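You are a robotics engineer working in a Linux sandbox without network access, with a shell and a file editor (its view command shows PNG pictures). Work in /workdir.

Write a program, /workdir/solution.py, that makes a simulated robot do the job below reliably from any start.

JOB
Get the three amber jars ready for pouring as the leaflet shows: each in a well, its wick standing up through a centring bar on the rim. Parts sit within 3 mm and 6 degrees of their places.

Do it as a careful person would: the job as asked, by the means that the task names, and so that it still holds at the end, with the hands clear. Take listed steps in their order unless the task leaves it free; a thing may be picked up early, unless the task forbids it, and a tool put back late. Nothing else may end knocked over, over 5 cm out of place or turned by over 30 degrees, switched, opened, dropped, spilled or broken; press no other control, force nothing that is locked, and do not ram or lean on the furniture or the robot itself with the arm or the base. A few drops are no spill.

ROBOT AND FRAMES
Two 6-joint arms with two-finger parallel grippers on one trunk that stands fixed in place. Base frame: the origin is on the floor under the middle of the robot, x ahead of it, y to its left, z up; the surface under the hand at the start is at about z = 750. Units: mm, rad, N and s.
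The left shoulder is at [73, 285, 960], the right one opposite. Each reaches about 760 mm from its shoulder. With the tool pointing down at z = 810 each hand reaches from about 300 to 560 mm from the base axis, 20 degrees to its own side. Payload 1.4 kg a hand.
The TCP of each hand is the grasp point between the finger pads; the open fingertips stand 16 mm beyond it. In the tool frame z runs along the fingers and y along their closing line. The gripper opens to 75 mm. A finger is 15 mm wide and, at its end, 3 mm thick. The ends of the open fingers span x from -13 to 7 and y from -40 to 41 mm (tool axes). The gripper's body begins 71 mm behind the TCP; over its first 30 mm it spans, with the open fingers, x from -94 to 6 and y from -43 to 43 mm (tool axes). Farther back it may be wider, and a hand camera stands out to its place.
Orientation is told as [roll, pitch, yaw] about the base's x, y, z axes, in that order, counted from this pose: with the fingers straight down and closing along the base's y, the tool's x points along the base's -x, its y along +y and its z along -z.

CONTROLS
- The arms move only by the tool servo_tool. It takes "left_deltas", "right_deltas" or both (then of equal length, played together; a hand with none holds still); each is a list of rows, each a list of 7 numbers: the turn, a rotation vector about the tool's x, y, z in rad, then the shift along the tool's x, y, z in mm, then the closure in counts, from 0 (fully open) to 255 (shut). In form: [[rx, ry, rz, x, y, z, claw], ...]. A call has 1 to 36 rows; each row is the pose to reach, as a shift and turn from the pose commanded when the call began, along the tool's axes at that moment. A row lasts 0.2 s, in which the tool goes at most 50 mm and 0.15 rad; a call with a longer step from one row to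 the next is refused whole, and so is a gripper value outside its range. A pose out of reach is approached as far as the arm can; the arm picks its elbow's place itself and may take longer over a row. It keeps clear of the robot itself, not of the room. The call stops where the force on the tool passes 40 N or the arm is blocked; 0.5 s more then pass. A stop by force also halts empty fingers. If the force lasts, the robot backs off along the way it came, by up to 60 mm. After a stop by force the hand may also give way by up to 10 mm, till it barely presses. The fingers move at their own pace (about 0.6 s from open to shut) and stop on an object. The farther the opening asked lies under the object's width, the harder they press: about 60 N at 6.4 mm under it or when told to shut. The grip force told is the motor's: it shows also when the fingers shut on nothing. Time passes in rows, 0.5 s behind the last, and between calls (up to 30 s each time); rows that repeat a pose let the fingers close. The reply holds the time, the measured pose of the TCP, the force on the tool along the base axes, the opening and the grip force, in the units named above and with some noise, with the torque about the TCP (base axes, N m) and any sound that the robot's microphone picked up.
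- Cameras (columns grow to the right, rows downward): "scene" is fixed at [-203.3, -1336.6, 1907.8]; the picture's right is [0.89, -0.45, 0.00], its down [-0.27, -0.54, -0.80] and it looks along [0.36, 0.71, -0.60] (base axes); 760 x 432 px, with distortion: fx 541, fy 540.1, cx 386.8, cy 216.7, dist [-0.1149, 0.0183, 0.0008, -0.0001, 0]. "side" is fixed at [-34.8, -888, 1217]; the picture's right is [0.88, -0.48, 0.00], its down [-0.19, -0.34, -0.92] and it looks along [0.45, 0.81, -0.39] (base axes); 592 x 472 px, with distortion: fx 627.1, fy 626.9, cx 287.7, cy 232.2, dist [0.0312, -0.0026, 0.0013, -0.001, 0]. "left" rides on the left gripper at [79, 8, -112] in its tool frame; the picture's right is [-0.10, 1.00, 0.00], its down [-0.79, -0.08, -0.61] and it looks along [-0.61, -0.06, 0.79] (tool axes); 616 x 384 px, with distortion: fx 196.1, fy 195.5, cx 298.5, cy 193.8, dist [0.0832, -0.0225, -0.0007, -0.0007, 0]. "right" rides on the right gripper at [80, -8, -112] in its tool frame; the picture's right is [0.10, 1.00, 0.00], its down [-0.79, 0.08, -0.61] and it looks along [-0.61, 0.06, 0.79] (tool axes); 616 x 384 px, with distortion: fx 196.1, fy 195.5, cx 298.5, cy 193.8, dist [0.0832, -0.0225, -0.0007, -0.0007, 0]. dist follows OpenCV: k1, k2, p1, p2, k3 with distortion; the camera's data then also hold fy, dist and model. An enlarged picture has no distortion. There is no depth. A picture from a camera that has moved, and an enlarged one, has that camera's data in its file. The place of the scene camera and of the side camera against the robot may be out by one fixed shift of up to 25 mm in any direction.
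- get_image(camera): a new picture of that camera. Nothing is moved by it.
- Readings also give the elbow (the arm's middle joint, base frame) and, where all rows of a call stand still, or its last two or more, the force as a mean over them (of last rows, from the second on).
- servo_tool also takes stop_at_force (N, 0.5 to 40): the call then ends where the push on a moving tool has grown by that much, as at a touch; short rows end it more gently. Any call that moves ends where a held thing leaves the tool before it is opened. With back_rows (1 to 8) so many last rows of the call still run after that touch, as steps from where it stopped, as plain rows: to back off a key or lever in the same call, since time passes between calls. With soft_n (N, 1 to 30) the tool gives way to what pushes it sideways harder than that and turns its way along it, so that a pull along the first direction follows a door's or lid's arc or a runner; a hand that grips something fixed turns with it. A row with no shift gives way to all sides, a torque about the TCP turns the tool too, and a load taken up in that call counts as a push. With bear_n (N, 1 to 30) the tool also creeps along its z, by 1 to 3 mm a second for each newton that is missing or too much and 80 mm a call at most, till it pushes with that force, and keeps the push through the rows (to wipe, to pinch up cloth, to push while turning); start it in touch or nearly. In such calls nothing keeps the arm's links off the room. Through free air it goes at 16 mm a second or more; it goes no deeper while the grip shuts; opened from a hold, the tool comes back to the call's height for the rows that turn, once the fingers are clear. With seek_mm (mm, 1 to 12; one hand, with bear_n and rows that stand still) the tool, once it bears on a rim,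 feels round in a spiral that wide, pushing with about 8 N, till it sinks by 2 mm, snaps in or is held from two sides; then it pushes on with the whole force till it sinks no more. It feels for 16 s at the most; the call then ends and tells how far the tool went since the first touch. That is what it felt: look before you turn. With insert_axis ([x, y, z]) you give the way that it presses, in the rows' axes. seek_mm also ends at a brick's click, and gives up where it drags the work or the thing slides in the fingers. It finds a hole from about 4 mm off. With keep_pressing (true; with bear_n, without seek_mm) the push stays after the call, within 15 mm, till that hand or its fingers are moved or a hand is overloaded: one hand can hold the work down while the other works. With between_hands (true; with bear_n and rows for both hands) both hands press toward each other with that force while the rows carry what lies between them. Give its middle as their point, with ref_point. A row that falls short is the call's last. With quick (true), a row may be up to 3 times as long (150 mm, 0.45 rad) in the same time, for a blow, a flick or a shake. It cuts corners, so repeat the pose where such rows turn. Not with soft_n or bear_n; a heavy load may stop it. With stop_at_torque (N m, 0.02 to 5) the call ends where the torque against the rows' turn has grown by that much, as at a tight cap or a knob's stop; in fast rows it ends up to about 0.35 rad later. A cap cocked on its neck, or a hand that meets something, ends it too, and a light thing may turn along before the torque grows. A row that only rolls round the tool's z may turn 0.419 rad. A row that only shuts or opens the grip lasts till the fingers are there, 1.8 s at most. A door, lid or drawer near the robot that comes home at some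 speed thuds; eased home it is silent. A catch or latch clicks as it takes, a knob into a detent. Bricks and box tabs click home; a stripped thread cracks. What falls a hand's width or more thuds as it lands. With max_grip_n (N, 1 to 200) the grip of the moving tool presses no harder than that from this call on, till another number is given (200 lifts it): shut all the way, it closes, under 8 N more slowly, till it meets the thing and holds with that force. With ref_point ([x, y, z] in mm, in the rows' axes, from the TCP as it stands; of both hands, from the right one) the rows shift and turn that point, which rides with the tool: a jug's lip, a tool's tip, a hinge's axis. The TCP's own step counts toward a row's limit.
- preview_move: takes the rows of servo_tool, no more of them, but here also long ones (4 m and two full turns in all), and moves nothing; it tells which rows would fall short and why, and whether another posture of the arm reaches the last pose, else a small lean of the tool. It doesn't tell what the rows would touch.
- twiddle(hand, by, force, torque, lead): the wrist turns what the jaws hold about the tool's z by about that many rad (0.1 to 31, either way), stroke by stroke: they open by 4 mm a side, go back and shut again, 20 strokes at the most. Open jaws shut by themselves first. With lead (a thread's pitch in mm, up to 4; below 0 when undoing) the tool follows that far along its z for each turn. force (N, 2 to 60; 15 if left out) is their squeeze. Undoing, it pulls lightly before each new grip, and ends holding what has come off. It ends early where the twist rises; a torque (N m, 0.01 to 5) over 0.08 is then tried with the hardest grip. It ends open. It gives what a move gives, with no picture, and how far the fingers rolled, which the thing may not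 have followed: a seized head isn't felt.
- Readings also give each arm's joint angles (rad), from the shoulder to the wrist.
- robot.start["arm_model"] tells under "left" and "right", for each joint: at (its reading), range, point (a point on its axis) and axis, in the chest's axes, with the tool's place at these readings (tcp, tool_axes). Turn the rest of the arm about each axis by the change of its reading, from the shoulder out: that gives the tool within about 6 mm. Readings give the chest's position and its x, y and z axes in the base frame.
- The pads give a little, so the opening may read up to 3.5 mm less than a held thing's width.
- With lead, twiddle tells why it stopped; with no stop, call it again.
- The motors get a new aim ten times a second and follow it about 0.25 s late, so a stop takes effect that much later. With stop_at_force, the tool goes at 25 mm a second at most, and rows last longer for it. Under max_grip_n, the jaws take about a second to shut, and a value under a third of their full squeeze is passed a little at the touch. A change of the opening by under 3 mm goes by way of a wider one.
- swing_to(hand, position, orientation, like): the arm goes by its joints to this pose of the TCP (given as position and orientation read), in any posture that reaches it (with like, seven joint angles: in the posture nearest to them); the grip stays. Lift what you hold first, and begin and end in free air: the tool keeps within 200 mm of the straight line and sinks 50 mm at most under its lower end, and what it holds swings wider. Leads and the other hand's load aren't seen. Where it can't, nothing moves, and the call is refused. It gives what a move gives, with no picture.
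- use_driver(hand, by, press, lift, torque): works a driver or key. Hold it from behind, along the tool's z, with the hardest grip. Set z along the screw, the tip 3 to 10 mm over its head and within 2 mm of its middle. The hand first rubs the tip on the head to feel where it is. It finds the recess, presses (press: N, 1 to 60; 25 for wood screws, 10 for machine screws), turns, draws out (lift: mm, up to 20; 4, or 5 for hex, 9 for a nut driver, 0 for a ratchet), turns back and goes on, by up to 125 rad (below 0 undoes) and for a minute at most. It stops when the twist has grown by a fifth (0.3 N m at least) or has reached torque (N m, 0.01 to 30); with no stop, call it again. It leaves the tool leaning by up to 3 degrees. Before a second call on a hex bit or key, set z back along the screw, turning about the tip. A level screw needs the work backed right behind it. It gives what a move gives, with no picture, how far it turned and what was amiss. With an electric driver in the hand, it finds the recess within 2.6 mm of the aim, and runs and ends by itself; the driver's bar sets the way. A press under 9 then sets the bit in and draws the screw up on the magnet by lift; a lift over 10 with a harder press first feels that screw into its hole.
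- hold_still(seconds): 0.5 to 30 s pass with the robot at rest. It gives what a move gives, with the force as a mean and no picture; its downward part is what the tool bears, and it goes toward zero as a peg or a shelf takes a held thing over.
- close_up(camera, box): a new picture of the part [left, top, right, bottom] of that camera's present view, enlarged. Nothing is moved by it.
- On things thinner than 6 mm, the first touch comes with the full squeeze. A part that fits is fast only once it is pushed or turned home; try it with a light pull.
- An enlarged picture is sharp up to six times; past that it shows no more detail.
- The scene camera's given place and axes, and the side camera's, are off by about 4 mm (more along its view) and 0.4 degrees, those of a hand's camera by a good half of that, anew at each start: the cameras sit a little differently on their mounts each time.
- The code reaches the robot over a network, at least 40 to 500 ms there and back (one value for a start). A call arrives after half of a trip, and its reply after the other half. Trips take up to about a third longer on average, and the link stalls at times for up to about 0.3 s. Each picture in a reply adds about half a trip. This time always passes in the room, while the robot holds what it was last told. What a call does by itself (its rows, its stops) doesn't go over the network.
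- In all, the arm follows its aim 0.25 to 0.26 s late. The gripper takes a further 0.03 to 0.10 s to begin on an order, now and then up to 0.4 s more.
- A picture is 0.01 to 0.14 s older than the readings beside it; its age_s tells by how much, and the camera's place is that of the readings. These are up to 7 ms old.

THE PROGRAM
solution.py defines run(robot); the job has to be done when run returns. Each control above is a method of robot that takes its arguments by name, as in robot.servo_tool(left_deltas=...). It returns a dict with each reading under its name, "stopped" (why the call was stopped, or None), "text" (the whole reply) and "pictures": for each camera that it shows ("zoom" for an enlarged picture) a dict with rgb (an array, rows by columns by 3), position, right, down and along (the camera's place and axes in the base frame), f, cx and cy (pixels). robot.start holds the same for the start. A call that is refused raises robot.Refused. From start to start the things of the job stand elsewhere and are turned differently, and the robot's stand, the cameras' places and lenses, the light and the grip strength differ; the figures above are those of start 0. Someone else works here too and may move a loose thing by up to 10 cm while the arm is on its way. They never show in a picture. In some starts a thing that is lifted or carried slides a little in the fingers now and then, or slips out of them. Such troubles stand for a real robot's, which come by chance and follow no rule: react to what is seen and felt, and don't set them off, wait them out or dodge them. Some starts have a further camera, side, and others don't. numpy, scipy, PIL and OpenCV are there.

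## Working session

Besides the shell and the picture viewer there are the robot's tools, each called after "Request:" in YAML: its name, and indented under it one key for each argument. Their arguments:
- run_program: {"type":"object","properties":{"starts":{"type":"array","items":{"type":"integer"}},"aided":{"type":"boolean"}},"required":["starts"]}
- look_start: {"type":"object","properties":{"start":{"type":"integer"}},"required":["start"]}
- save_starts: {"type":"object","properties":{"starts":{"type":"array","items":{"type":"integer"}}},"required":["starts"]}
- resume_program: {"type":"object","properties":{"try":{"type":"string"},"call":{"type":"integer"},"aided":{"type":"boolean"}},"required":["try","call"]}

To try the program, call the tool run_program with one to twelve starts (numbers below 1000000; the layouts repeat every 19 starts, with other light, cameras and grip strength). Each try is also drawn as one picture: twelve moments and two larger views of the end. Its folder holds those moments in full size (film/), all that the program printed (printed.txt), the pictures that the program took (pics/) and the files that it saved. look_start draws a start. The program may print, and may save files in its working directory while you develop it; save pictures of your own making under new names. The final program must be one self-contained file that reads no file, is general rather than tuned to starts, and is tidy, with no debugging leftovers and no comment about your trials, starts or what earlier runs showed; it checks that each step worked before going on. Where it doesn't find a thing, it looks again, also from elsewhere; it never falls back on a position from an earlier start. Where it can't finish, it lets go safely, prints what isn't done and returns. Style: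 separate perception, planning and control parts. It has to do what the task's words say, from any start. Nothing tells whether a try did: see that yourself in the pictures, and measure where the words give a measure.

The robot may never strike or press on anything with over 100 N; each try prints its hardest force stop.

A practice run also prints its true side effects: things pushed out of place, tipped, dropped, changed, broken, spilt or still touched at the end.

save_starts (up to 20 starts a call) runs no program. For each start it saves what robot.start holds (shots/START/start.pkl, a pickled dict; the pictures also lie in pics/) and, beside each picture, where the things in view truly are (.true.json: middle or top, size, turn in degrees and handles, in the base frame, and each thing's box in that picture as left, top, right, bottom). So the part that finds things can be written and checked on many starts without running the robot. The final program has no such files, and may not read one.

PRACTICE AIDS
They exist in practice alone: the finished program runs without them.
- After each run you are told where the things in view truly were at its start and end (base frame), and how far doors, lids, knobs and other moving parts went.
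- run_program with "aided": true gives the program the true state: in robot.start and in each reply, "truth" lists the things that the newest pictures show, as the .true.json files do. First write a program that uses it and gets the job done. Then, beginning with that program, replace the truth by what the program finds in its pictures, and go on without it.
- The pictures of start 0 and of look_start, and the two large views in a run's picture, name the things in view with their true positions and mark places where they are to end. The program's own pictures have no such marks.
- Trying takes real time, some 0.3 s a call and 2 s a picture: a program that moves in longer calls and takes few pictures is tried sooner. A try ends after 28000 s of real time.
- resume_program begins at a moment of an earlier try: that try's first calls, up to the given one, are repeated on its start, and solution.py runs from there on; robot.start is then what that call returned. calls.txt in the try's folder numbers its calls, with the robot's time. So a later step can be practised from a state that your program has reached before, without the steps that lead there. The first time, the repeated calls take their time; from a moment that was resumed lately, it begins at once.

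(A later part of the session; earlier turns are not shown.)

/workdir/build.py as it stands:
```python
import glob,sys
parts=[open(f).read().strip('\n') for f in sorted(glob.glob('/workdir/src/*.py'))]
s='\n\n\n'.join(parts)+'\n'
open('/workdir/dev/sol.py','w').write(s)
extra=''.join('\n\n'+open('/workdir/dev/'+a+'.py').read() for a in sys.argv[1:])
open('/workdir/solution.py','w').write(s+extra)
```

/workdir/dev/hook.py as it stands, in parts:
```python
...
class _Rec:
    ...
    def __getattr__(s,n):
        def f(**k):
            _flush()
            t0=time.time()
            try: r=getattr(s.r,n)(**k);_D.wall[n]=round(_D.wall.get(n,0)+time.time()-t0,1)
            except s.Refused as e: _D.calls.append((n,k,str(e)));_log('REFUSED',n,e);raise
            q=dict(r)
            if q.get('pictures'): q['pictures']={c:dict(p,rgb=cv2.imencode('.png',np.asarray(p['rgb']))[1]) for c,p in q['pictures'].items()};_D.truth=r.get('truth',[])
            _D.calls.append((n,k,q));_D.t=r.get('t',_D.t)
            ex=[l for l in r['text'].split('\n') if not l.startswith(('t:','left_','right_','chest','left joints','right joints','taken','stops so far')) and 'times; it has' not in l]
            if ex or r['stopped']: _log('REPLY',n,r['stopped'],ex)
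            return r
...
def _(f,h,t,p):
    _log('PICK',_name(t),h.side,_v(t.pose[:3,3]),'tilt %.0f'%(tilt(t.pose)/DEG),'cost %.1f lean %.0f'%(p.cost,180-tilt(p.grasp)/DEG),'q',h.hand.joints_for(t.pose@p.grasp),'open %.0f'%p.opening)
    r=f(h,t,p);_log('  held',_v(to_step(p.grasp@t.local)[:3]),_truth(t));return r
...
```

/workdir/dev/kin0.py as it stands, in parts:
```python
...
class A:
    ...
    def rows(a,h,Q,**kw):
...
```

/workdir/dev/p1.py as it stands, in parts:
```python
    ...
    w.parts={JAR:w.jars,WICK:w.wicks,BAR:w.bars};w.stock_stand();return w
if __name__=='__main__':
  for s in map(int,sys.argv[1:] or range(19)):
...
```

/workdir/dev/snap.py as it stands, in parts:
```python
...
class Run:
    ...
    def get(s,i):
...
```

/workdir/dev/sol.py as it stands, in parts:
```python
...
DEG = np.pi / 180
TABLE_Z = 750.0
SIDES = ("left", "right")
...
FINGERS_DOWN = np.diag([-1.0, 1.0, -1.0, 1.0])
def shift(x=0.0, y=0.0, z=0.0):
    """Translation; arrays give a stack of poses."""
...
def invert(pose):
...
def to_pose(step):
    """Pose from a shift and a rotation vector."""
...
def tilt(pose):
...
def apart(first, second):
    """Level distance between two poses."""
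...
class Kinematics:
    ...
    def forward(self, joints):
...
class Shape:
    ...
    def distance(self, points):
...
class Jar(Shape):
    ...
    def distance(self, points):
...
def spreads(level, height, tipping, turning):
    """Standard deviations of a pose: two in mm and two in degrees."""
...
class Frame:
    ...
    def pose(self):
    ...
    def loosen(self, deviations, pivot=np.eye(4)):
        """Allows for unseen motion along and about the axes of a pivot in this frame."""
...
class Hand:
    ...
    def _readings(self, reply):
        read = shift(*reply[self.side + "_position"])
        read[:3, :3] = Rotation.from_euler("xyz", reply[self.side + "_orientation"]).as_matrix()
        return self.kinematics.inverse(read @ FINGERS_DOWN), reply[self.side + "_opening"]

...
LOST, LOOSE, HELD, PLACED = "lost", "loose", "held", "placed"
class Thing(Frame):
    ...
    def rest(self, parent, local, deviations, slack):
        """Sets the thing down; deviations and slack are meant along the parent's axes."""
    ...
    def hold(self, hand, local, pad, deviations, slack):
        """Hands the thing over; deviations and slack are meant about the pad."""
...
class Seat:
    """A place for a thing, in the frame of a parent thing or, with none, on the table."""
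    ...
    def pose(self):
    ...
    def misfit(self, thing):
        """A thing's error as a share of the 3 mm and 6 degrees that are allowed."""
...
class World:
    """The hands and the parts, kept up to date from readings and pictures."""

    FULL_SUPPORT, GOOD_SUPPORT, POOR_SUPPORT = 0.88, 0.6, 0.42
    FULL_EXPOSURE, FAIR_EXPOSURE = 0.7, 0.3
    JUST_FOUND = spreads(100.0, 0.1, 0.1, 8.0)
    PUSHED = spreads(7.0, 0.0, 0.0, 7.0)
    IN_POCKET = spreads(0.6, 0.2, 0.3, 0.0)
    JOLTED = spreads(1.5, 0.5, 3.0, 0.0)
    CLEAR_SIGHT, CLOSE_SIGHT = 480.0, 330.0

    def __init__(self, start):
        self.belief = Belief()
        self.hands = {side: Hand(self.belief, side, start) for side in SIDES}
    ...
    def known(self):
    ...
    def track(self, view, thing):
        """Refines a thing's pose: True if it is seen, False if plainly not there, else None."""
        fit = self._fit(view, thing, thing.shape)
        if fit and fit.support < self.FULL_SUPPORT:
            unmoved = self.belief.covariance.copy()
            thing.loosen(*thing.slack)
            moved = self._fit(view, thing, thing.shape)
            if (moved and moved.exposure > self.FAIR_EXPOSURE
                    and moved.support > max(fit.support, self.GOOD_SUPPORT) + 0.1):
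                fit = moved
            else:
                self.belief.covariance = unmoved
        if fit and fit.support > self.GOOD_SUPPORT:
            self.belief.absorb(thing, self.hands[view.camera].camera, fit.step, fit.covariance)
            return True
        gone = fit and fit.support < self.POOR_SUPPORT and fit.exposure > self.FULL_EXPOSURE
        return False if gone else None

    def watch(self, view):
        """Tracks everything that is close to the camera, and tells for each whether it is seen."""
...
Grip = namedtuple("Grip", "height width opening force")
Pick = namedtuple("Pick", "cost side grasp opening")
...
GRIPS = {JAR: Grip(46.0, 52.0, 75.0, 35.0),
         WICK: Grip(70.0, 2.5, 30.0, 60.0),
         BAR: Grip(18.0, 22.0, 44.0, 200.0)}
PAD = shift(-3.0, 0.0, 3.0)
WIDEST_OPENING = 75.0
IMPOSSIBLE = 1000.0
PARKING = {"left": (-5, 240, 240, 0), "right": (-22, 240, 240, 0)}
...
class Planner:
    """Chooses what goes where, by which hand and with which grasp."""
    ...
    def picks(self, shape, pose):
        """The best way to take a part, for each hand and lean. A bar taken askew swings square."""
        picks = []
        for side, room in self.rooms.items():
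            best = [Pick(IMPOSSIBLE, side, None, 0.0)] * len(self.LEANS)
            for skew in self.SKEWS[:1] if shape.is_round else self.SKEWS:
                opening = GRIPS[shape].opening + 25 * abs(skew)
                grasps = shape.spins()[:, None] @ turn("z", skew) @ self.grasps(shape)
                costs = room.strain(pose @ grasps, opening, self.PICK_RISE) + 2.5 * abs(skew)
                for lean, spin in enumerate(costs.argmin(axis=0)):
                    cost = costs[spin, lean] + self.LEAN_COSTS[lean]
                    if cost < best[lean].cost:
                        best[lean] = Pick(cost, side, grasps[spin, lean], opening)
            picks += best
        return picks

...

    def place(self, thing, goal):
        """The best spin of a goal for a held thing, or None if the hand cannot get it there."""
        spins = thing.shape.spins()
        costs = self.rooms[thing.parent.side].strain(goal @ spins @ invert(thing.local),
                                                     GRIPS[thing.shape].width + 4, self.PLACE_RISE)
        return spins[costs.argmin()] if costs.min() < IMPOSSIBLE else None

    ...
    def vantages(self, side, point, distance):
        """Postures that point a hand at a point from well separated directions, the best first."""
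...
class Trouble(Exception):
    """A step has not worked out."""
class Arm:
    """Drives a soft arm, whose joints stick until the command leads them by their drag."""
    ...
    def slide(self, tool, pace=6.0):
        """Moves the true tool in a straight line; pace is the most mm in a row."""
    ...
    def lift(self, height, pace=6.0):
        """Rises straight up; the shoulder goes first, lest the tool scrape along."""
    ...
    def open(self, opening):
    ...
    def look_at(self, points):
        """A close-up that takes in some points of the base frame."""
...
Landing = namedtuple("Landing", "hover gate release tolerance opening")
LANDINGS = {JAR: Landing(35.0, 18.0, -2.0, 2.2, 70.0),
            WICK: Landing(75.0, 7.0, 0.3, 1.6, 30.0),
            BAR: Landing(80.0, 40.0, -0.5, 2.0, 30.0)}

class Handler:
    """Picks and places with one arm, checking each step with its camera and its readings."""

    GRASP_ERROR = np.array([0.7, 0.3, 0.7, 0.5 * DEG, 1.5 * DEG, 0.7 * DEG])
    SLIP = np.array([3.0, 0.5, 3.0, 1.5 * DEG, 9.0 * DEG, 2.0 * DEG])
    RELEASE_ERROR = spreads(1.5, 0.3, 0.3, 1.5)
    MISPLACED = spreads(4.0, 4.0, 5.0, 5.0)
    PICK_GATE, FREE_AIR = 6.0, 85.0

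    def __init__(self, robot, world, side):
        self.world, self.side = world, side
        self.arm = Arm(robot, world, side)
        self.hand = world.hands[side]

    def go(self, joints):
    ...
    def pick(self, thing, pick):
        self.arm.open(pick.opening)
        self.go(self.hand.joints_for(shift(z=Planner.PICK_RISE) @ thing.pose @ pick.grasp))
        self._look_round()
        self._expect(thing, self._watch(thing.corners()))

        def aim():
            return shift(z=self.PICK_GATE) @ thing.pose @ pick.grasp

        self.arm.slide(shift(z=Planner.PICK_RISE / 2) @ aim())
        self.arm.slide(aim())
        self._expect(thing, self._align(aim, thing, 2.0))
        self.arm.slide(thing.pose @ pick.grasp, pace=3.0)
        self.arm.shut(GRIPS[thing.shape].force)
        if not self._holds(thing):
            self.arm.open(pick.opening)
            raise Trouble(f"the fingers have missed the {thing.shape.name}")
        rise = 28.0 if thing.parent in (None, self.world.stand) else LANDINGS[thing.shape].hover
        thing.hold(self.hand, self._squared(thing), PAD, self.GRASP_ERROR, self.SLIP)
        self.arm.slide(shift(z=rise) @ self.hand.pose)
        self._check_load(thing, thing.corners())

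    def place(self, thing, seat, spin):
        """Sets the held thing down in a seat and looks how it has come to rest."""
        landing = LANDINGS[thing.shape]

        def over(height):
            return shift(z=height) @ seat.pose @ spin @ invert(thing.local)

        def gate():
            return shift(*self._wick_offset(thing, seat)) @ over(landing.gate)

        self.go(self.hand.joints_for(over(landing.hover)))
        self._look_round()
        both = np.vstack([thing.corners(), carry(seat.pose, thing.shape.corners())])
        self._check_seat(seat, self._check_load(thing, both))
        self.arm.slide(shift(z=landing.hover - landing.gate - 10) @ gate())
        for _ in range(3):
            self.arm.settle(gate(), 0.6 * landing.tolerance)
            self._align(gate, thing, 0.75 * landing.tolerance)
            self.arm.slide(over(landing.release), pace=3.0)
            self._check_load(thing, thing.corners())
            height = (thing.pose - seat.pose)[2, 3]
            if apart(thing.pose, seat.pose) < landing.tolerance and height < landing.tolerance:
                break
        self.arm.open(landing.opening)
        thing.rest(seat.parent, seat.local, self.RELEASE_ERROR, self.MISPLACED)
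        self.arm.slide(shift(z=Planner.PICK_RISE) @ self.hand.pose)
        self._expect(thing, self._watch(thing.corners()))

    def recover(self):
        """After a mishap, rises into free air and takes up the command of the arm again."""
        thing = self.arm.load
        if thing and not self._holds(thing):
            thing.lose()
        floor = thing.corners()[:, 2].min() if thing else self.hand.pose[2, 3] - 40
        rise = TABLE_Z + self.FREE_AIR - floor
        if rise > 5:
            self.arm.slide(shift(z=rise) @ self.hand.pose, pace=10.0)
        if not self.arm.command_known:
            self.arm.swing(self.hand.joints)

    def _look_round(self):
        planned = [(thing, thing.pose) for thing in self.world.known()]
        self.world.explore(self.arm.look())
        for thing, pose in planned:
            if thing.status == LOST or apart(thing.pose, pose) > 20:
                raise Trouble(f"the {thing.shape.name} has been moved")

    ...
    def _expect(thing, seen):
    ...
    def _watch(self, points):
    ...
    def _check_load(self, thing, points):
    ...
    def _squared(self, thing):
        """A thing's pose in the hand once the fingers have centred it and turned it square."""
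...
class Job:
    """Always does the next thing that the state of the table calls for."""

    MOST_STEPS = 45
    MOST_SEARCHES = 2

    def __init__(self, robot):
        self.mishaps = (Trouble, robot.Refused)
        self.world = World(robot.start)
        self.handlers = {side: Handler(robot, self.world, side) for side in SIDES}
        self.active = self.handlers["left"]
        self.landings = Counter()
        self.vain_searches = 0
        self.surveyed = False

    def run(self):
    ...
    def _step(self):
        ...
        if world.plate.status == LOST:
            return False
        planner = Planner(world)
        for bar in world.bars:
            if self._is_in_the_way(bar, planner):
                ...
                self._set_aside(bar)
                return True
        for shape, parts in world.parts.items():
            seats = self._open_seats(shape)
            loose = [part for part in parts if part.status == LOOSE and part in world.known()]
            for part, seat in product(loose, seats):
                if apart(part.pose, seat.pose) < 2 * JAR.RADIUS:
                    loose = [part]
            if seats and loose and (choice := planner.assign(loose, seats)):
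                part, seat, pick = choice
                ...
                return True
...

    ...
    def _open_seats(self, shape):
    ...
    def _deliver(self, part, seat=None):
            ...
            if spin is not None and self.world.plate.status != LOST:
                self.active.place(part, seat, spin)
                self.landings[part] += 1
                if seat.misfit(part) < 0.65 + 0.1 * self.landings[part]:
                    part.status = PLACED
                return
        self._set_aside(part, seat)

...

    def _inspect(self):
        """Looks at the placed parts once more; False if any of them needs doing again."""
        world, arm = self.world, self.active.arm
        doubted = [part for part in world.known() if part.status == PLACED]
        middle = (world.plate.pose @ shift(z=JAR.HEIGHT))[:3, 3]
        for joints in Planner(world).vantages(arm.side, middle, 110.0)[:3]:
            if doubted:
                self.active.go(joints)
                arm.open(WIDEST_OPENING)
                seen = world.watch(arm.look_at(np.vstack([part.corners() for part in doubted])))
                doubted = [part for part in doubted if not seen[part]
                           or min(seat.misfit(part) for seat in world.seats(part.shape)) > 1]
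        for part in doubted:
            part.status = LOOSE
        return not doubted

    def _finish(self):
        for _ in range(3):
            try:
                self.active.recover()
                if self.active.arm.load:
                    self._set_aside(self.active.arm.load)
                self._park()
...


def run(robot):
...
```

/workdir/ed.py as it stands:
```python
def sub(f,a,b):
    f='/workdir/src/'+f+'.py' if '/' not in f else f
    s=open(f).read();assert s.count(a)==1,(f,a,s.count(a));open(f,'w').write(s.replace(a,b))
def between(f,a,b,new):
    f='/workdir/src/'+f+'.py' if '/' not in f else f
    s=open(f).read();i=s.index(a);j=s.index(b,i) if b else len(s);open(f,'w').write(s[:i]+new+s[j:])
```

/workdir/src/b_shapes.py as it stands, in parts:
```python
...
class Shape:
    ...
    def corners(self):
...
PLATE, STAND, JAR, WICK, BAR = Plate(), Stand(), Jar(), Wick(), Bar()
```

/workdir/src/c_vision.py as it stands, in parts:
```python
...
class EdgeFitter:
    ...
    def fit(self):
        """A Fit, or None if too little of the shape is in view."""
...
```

View /tmp/m.png

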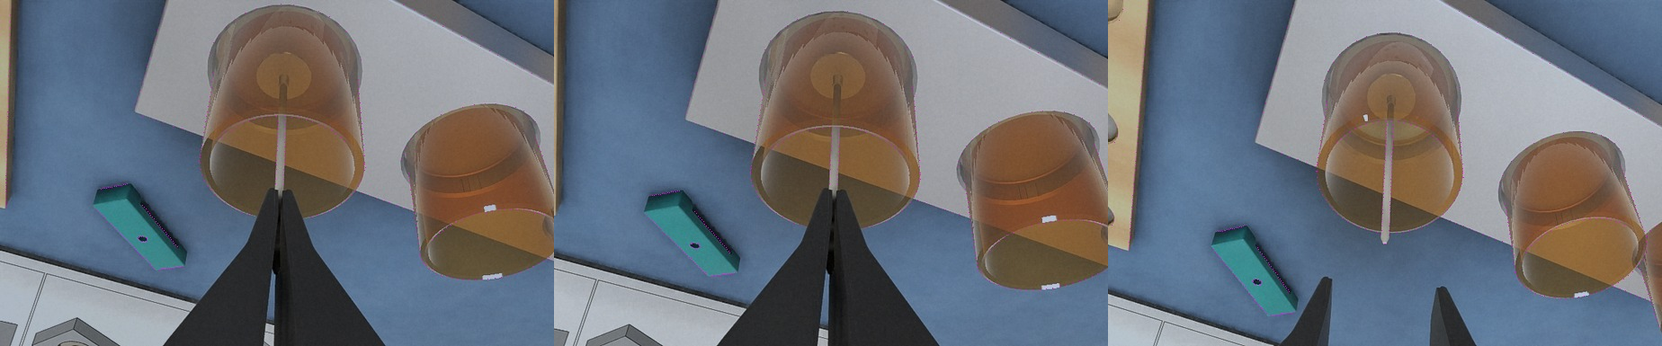

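```bash
cd /workdir && python - <<'E'
from ed import *
sub('f_world','''            if (moved and moved.exposure > self.FAIR_EXPOSURE
                    and moved.support > max(fit.support, self.GOOD_SUPPORT) + 0.1):''','''            if moved and (moved.support - max(fit.support, self.GOOD_SUPPORT)
                          > 0.05 + 0.05 / moved.exposure):''')
sub('f_world','''    FULL_EXPOSURE, FAIR_EXPOSURE = 0.7, 0.3
''','''    FULL_EXPOSURE = 0.7
''')
sub('g_planner','BAR: Grip(18.0,','BAR: Grip(19.0,')
sub('g_planner','''        picks = []
        for side, room in self.rooms.items():
            best = [Pick(IMPOSSIBLE, side, None, 0.0)] * len(self.LEANS)
            for skew in self.SKEWS[:1] if shape.is_round else self.SKEWS:
                opening = GRIPS[shape].opening + 25 * abs(skew)
''','''        on_jar = shape is BAR and pose[2, 3] > TABLE_Z + JAR.HEIGHT / 2
        picks = []
        for side, room in self.rooms.items():
            best = [Pick(IMPOSSIBLE, side, None, 0.0)] * len(self.LEANS)
            for skew in self.SKEWS[:1] if shape.is_round or on_jar else self.SKEWS:
                opening = IN_MOUTH if on_jar else GRIPS[shape].opening + 25 * abs(skew)
''')
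sub('g_planner','''WIDEST_OPENING = 75.0
''','''WIDEST_OPENING, IN_MOUTH = 75.0, 28.0
''')
sub('i_handler','''            WICK: Landing(75.0, 7.0, 0.3, 1.6, 30.0),
            BAR: Landing(80.0, 40.0, -0.5, 2.0, 30.0)}''','''            WICK: Landing(75.0, 7.0, 0.5, 1.6, IN_MOUTH),
            BAR: Landing(80.0, 40.0, 1.0, 2.0, IN_MOUTH)}''')
between('i_handler','        rise = 28.0 if thing.parent','    def place(','''        holder, grasped = thing.parent, self.hand.pose
        thing.hold(self.hand, self._squared(thing), PAD, self.GRASP_ERROR, self.SLIP)
        self.arm.lift(LANDINGS[thing.shape].hover if holder in self.world.jars else 22.0)
        seen = self._check_load(thing, thing.corners())
        if holder is self.world.stand and not seen[holder]:
            self.arm.slide(grasped, pace=3.0)
            self._let_go(thing, Seat(holder, invert(holder.pose) @ grasped @ thing.local))
            raise Trouble("the stand has come up with the wick")

''')
between('i_handler','''            height = (thing.pose - seat.pose)[2, 3]''','    def recover','''            height = (thing.pose - seat.pose)[2, 3] - max(landing.release, 0)
            if max(apart(thing.pose, seat.pose), height) < landing.tolerance:
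                break
        if height > 3 * landing.tolerance:
            raise Trouble(f"the {thing.shape.name} does not go down into its place")
        self._let_go(thing, seat)

''')
sub('i_handler','''            self.arm.slide(shift(z=rise) @ self.hand.pose, pace=10.0)''','''            self.arm.lift(rise, pace=10.0)''')
sub('i_handler','''    def _look_round(self):''','''    def _let_go(self, thing, seat):
        self.arm.open(LANDINGS[thing.shape].opening)
        thing.rest(seat.parent, seat.local, self.RELEASE_ERROR, self.MISPLACED)
        self.arm.lift(Planner.PICK_RISE)
        self._expect(thing, self._watch(thing.corners()))

    def _look_round(self):''')
sub('i_handler','MISPLACED = spreads(4.0, 4.0, 5.0, 5.0)','MISPLACED = spreads(4.0, 1.0, 5.0, 5.0)')
sub('j_job','''                    loose = [part]
''','''                    loose, seats = [part], [seat]
''')
sub('j_job','''    MOST_STEPS = 45
''','''    MOST_STEPS = 32
''')
sub('j_job','''        for shape, parts in world.parts.items():
            seats = self._open_seats(shape)
''','''        for shape, parts in world.parts.items():
            if shape is BAR and self.unchecked & set(world.wicks):
                self._inspect()
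                return True
            seats = self._open_seats(shape)
''')
sub('j_job','''        self.landings = Counter()
''','''        self.landings = Counter()
        self.unchecked = set()
''')
sub('j_job','''                self.active.place(part, seat, spin)
                self.landings[part] += 1
''','''                self.landings[part] += 1
                self.active.place(part, seat, spin)
                self.unchecked.add(part)
''')
between('j_job','    def _inspect(self):','    def _finish','''    def _inspect(self):
        """Measures the placed parts anew from several sides; False if any needs doing again."""
        world, arm = self.world, self.active.arm
        placed = [part for part in world.known() if part.status == PLACED]
        doubted, sightings = placed, Counter()
        for part in placed:
            part.loosen(Handler.RELEASE_ERROR / 2)
        middle = (world.plate.pose @ shift(z=JAR.HEIGHT))[:3, 3]
        for number, joints in enumerate(Planner(world).vantages(arm.side, middle, 110.0)):
            if placed and (doubted or number < 2):
                self.active.go(joints)
                arm.open(WIDEST_OPENING)
                seen = world.watch(arm.look_at(np.vstack([part.corners() for part in placed])))
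                sightings.update(part for part in placed if seen[part])
                doubted = [part for part in placed if not sightings[part]
                           or min(seat.misfit(part) for seat in world.seats(part.shape)) > 0.9]
        for part in doubted:
            part.status = LOOSE
        self.unchecked.clear()
        return not doubted

''')
sub('dev/hook.py',"""if not l.startswith(('t:','left_','right_','chest','left joints','right joints','taken','stops so far'))""","""if not l.startswith(('t:','left_','right_','chest','left joints','right joints','taken','stops so far','stopped in'))""")
E
python build.py hook; cat dev/replay.py
```

```text
import sys,pickle,runpy,cv2,os
d=sys.argv[1];L=pickle.load(open(d+'/log.pkl','rb'));g=runpy.run_path('/workdir/solution.py')
class R:
    start=L[0];i=0
    class Refused(Exception): pass
    def __getattr__(s,n):
        def f(**k):
            m,_,r=L[1][R.i];R.i+=1;assert m==n,(R.i,m,n)
            if isinstance(r,str): raise s.Refused(r)
            return dict(r,pictures={c:dict(p,rgb=cv2.imdecode(p['rgb'],1)) for c,p in (r.get('pictures') or {}).items()})
        return f
os.makedirs(d+'/re',exist_ok=True);os.chdir(d+'/re');g['run'](R())
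```

```bash
cd /workdir/dev && cat > smoke.py <<'E'
# logic test: ideal arms, no vision (every known thing counts as seen)
from snap import *
import sol
class Fake:
    class Refused(Exception): pass
    def __init__(s,r,w):
        s.start=r.start;s.w=w;s.t=0;s.T={k:h.kinematics.forward(h.joints) for k,h in w.hands.items()};s.o={k:75. for k in SIDES}
    def rep(s):
        d=dict(stopped=None,text='',t=s.t)
        for k in SIDES: d[k+'_position']=s.T[k][:3,3];d[k+'_orientation']=Rotation.from_matrix((s.T[k]@FINGERS_DOWN)[:3,:3]).as_euler('xyz');d[k+'_opening']=s.o[k]
        return d
    def servo_tool(s,max_grip_n=None,**k):
        (n,rows),=k.items();side=n.split('_')[0];rows=np.array(rows);assert len(rows)<=36
        d=np.diff(np.vstack([np.zeros(7),rows]),axis=0)
        if np.linalg.norm(d[:,3:6],axis=1).max()>50 or np.linalg.norm(d[:,:3],axis=1).max()>.155: print('LONG ROW',np.linalg.norm(d[:,3:6],axis=1).max(),np.linalg.norm(d[:,:3],axis=1).max())
        s.T[side]=s.T[side]@to_pose(np.r_[rows[-1,3:6],rows[-1,:3]]);s.t+=.2*len(rows)+.8
        o=75*(1-rows[-1,6]/255)
        if o<1:
            t=min(s.w.things[2:],key=lambda t:s.w.distance(s.w.hands[side].pose[None,:3,3],[t])[0]) if s.o[side]>27 and max_grip_n else None
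            o=GRIPS[t.shape].width-1 if t else s.o[side]
        s.o[side]=o;return s.rep()
    def swing_to(s,hand,position,orientation,like):
        s.T[hand]=s.w.hands[hand].kinematics.forward(np.delete(like,2));return s.rep()
def play(name,edit=None,pic=11):
    r=Run(name);w,_,_=r.get(pic)
    if edit: edit(w)
    f=Fake(r,w);keep=sol.World;sol.World=lambda s:w;j=Job(f);sol.World=keep;j.surveyed=True
    Arm.look=lambda s,box=None:None;w.explore=lambda v:None;w.watch=lambda v:{t:True for t in w.known()}
    for h in j.handlers.values():
        def pk(t,p,h=h): print(' pick',t.shape.name,h.side,t.pose[:3,3],'tilt %.0f cost %.1f'%(tilt(t.pose)/DEG,p.cost),'lean %.0f'%(180-tilt(t.pose@p.grasp)/DEG));Handler.pick(h,t,p)
        def pl(t,s,spin,h=h): print('   place',s.parent and s.parent.shape.name,s.pose[:3,3]);Handler.place(h,t,s,spin)
        if edit: h.pick=pk;h.place=pl
    j.run();print('t',f.t)
if __name__=='__main__': play(sys.argv[1])
E
time python smoke.py 012_start22
```

```text
All jars are in place.
All wicks are in place.
All centring bars are in place.
t 610.6000000000004
real	0m16.842s
user	0m16.652s
sys	0m0.340s
```

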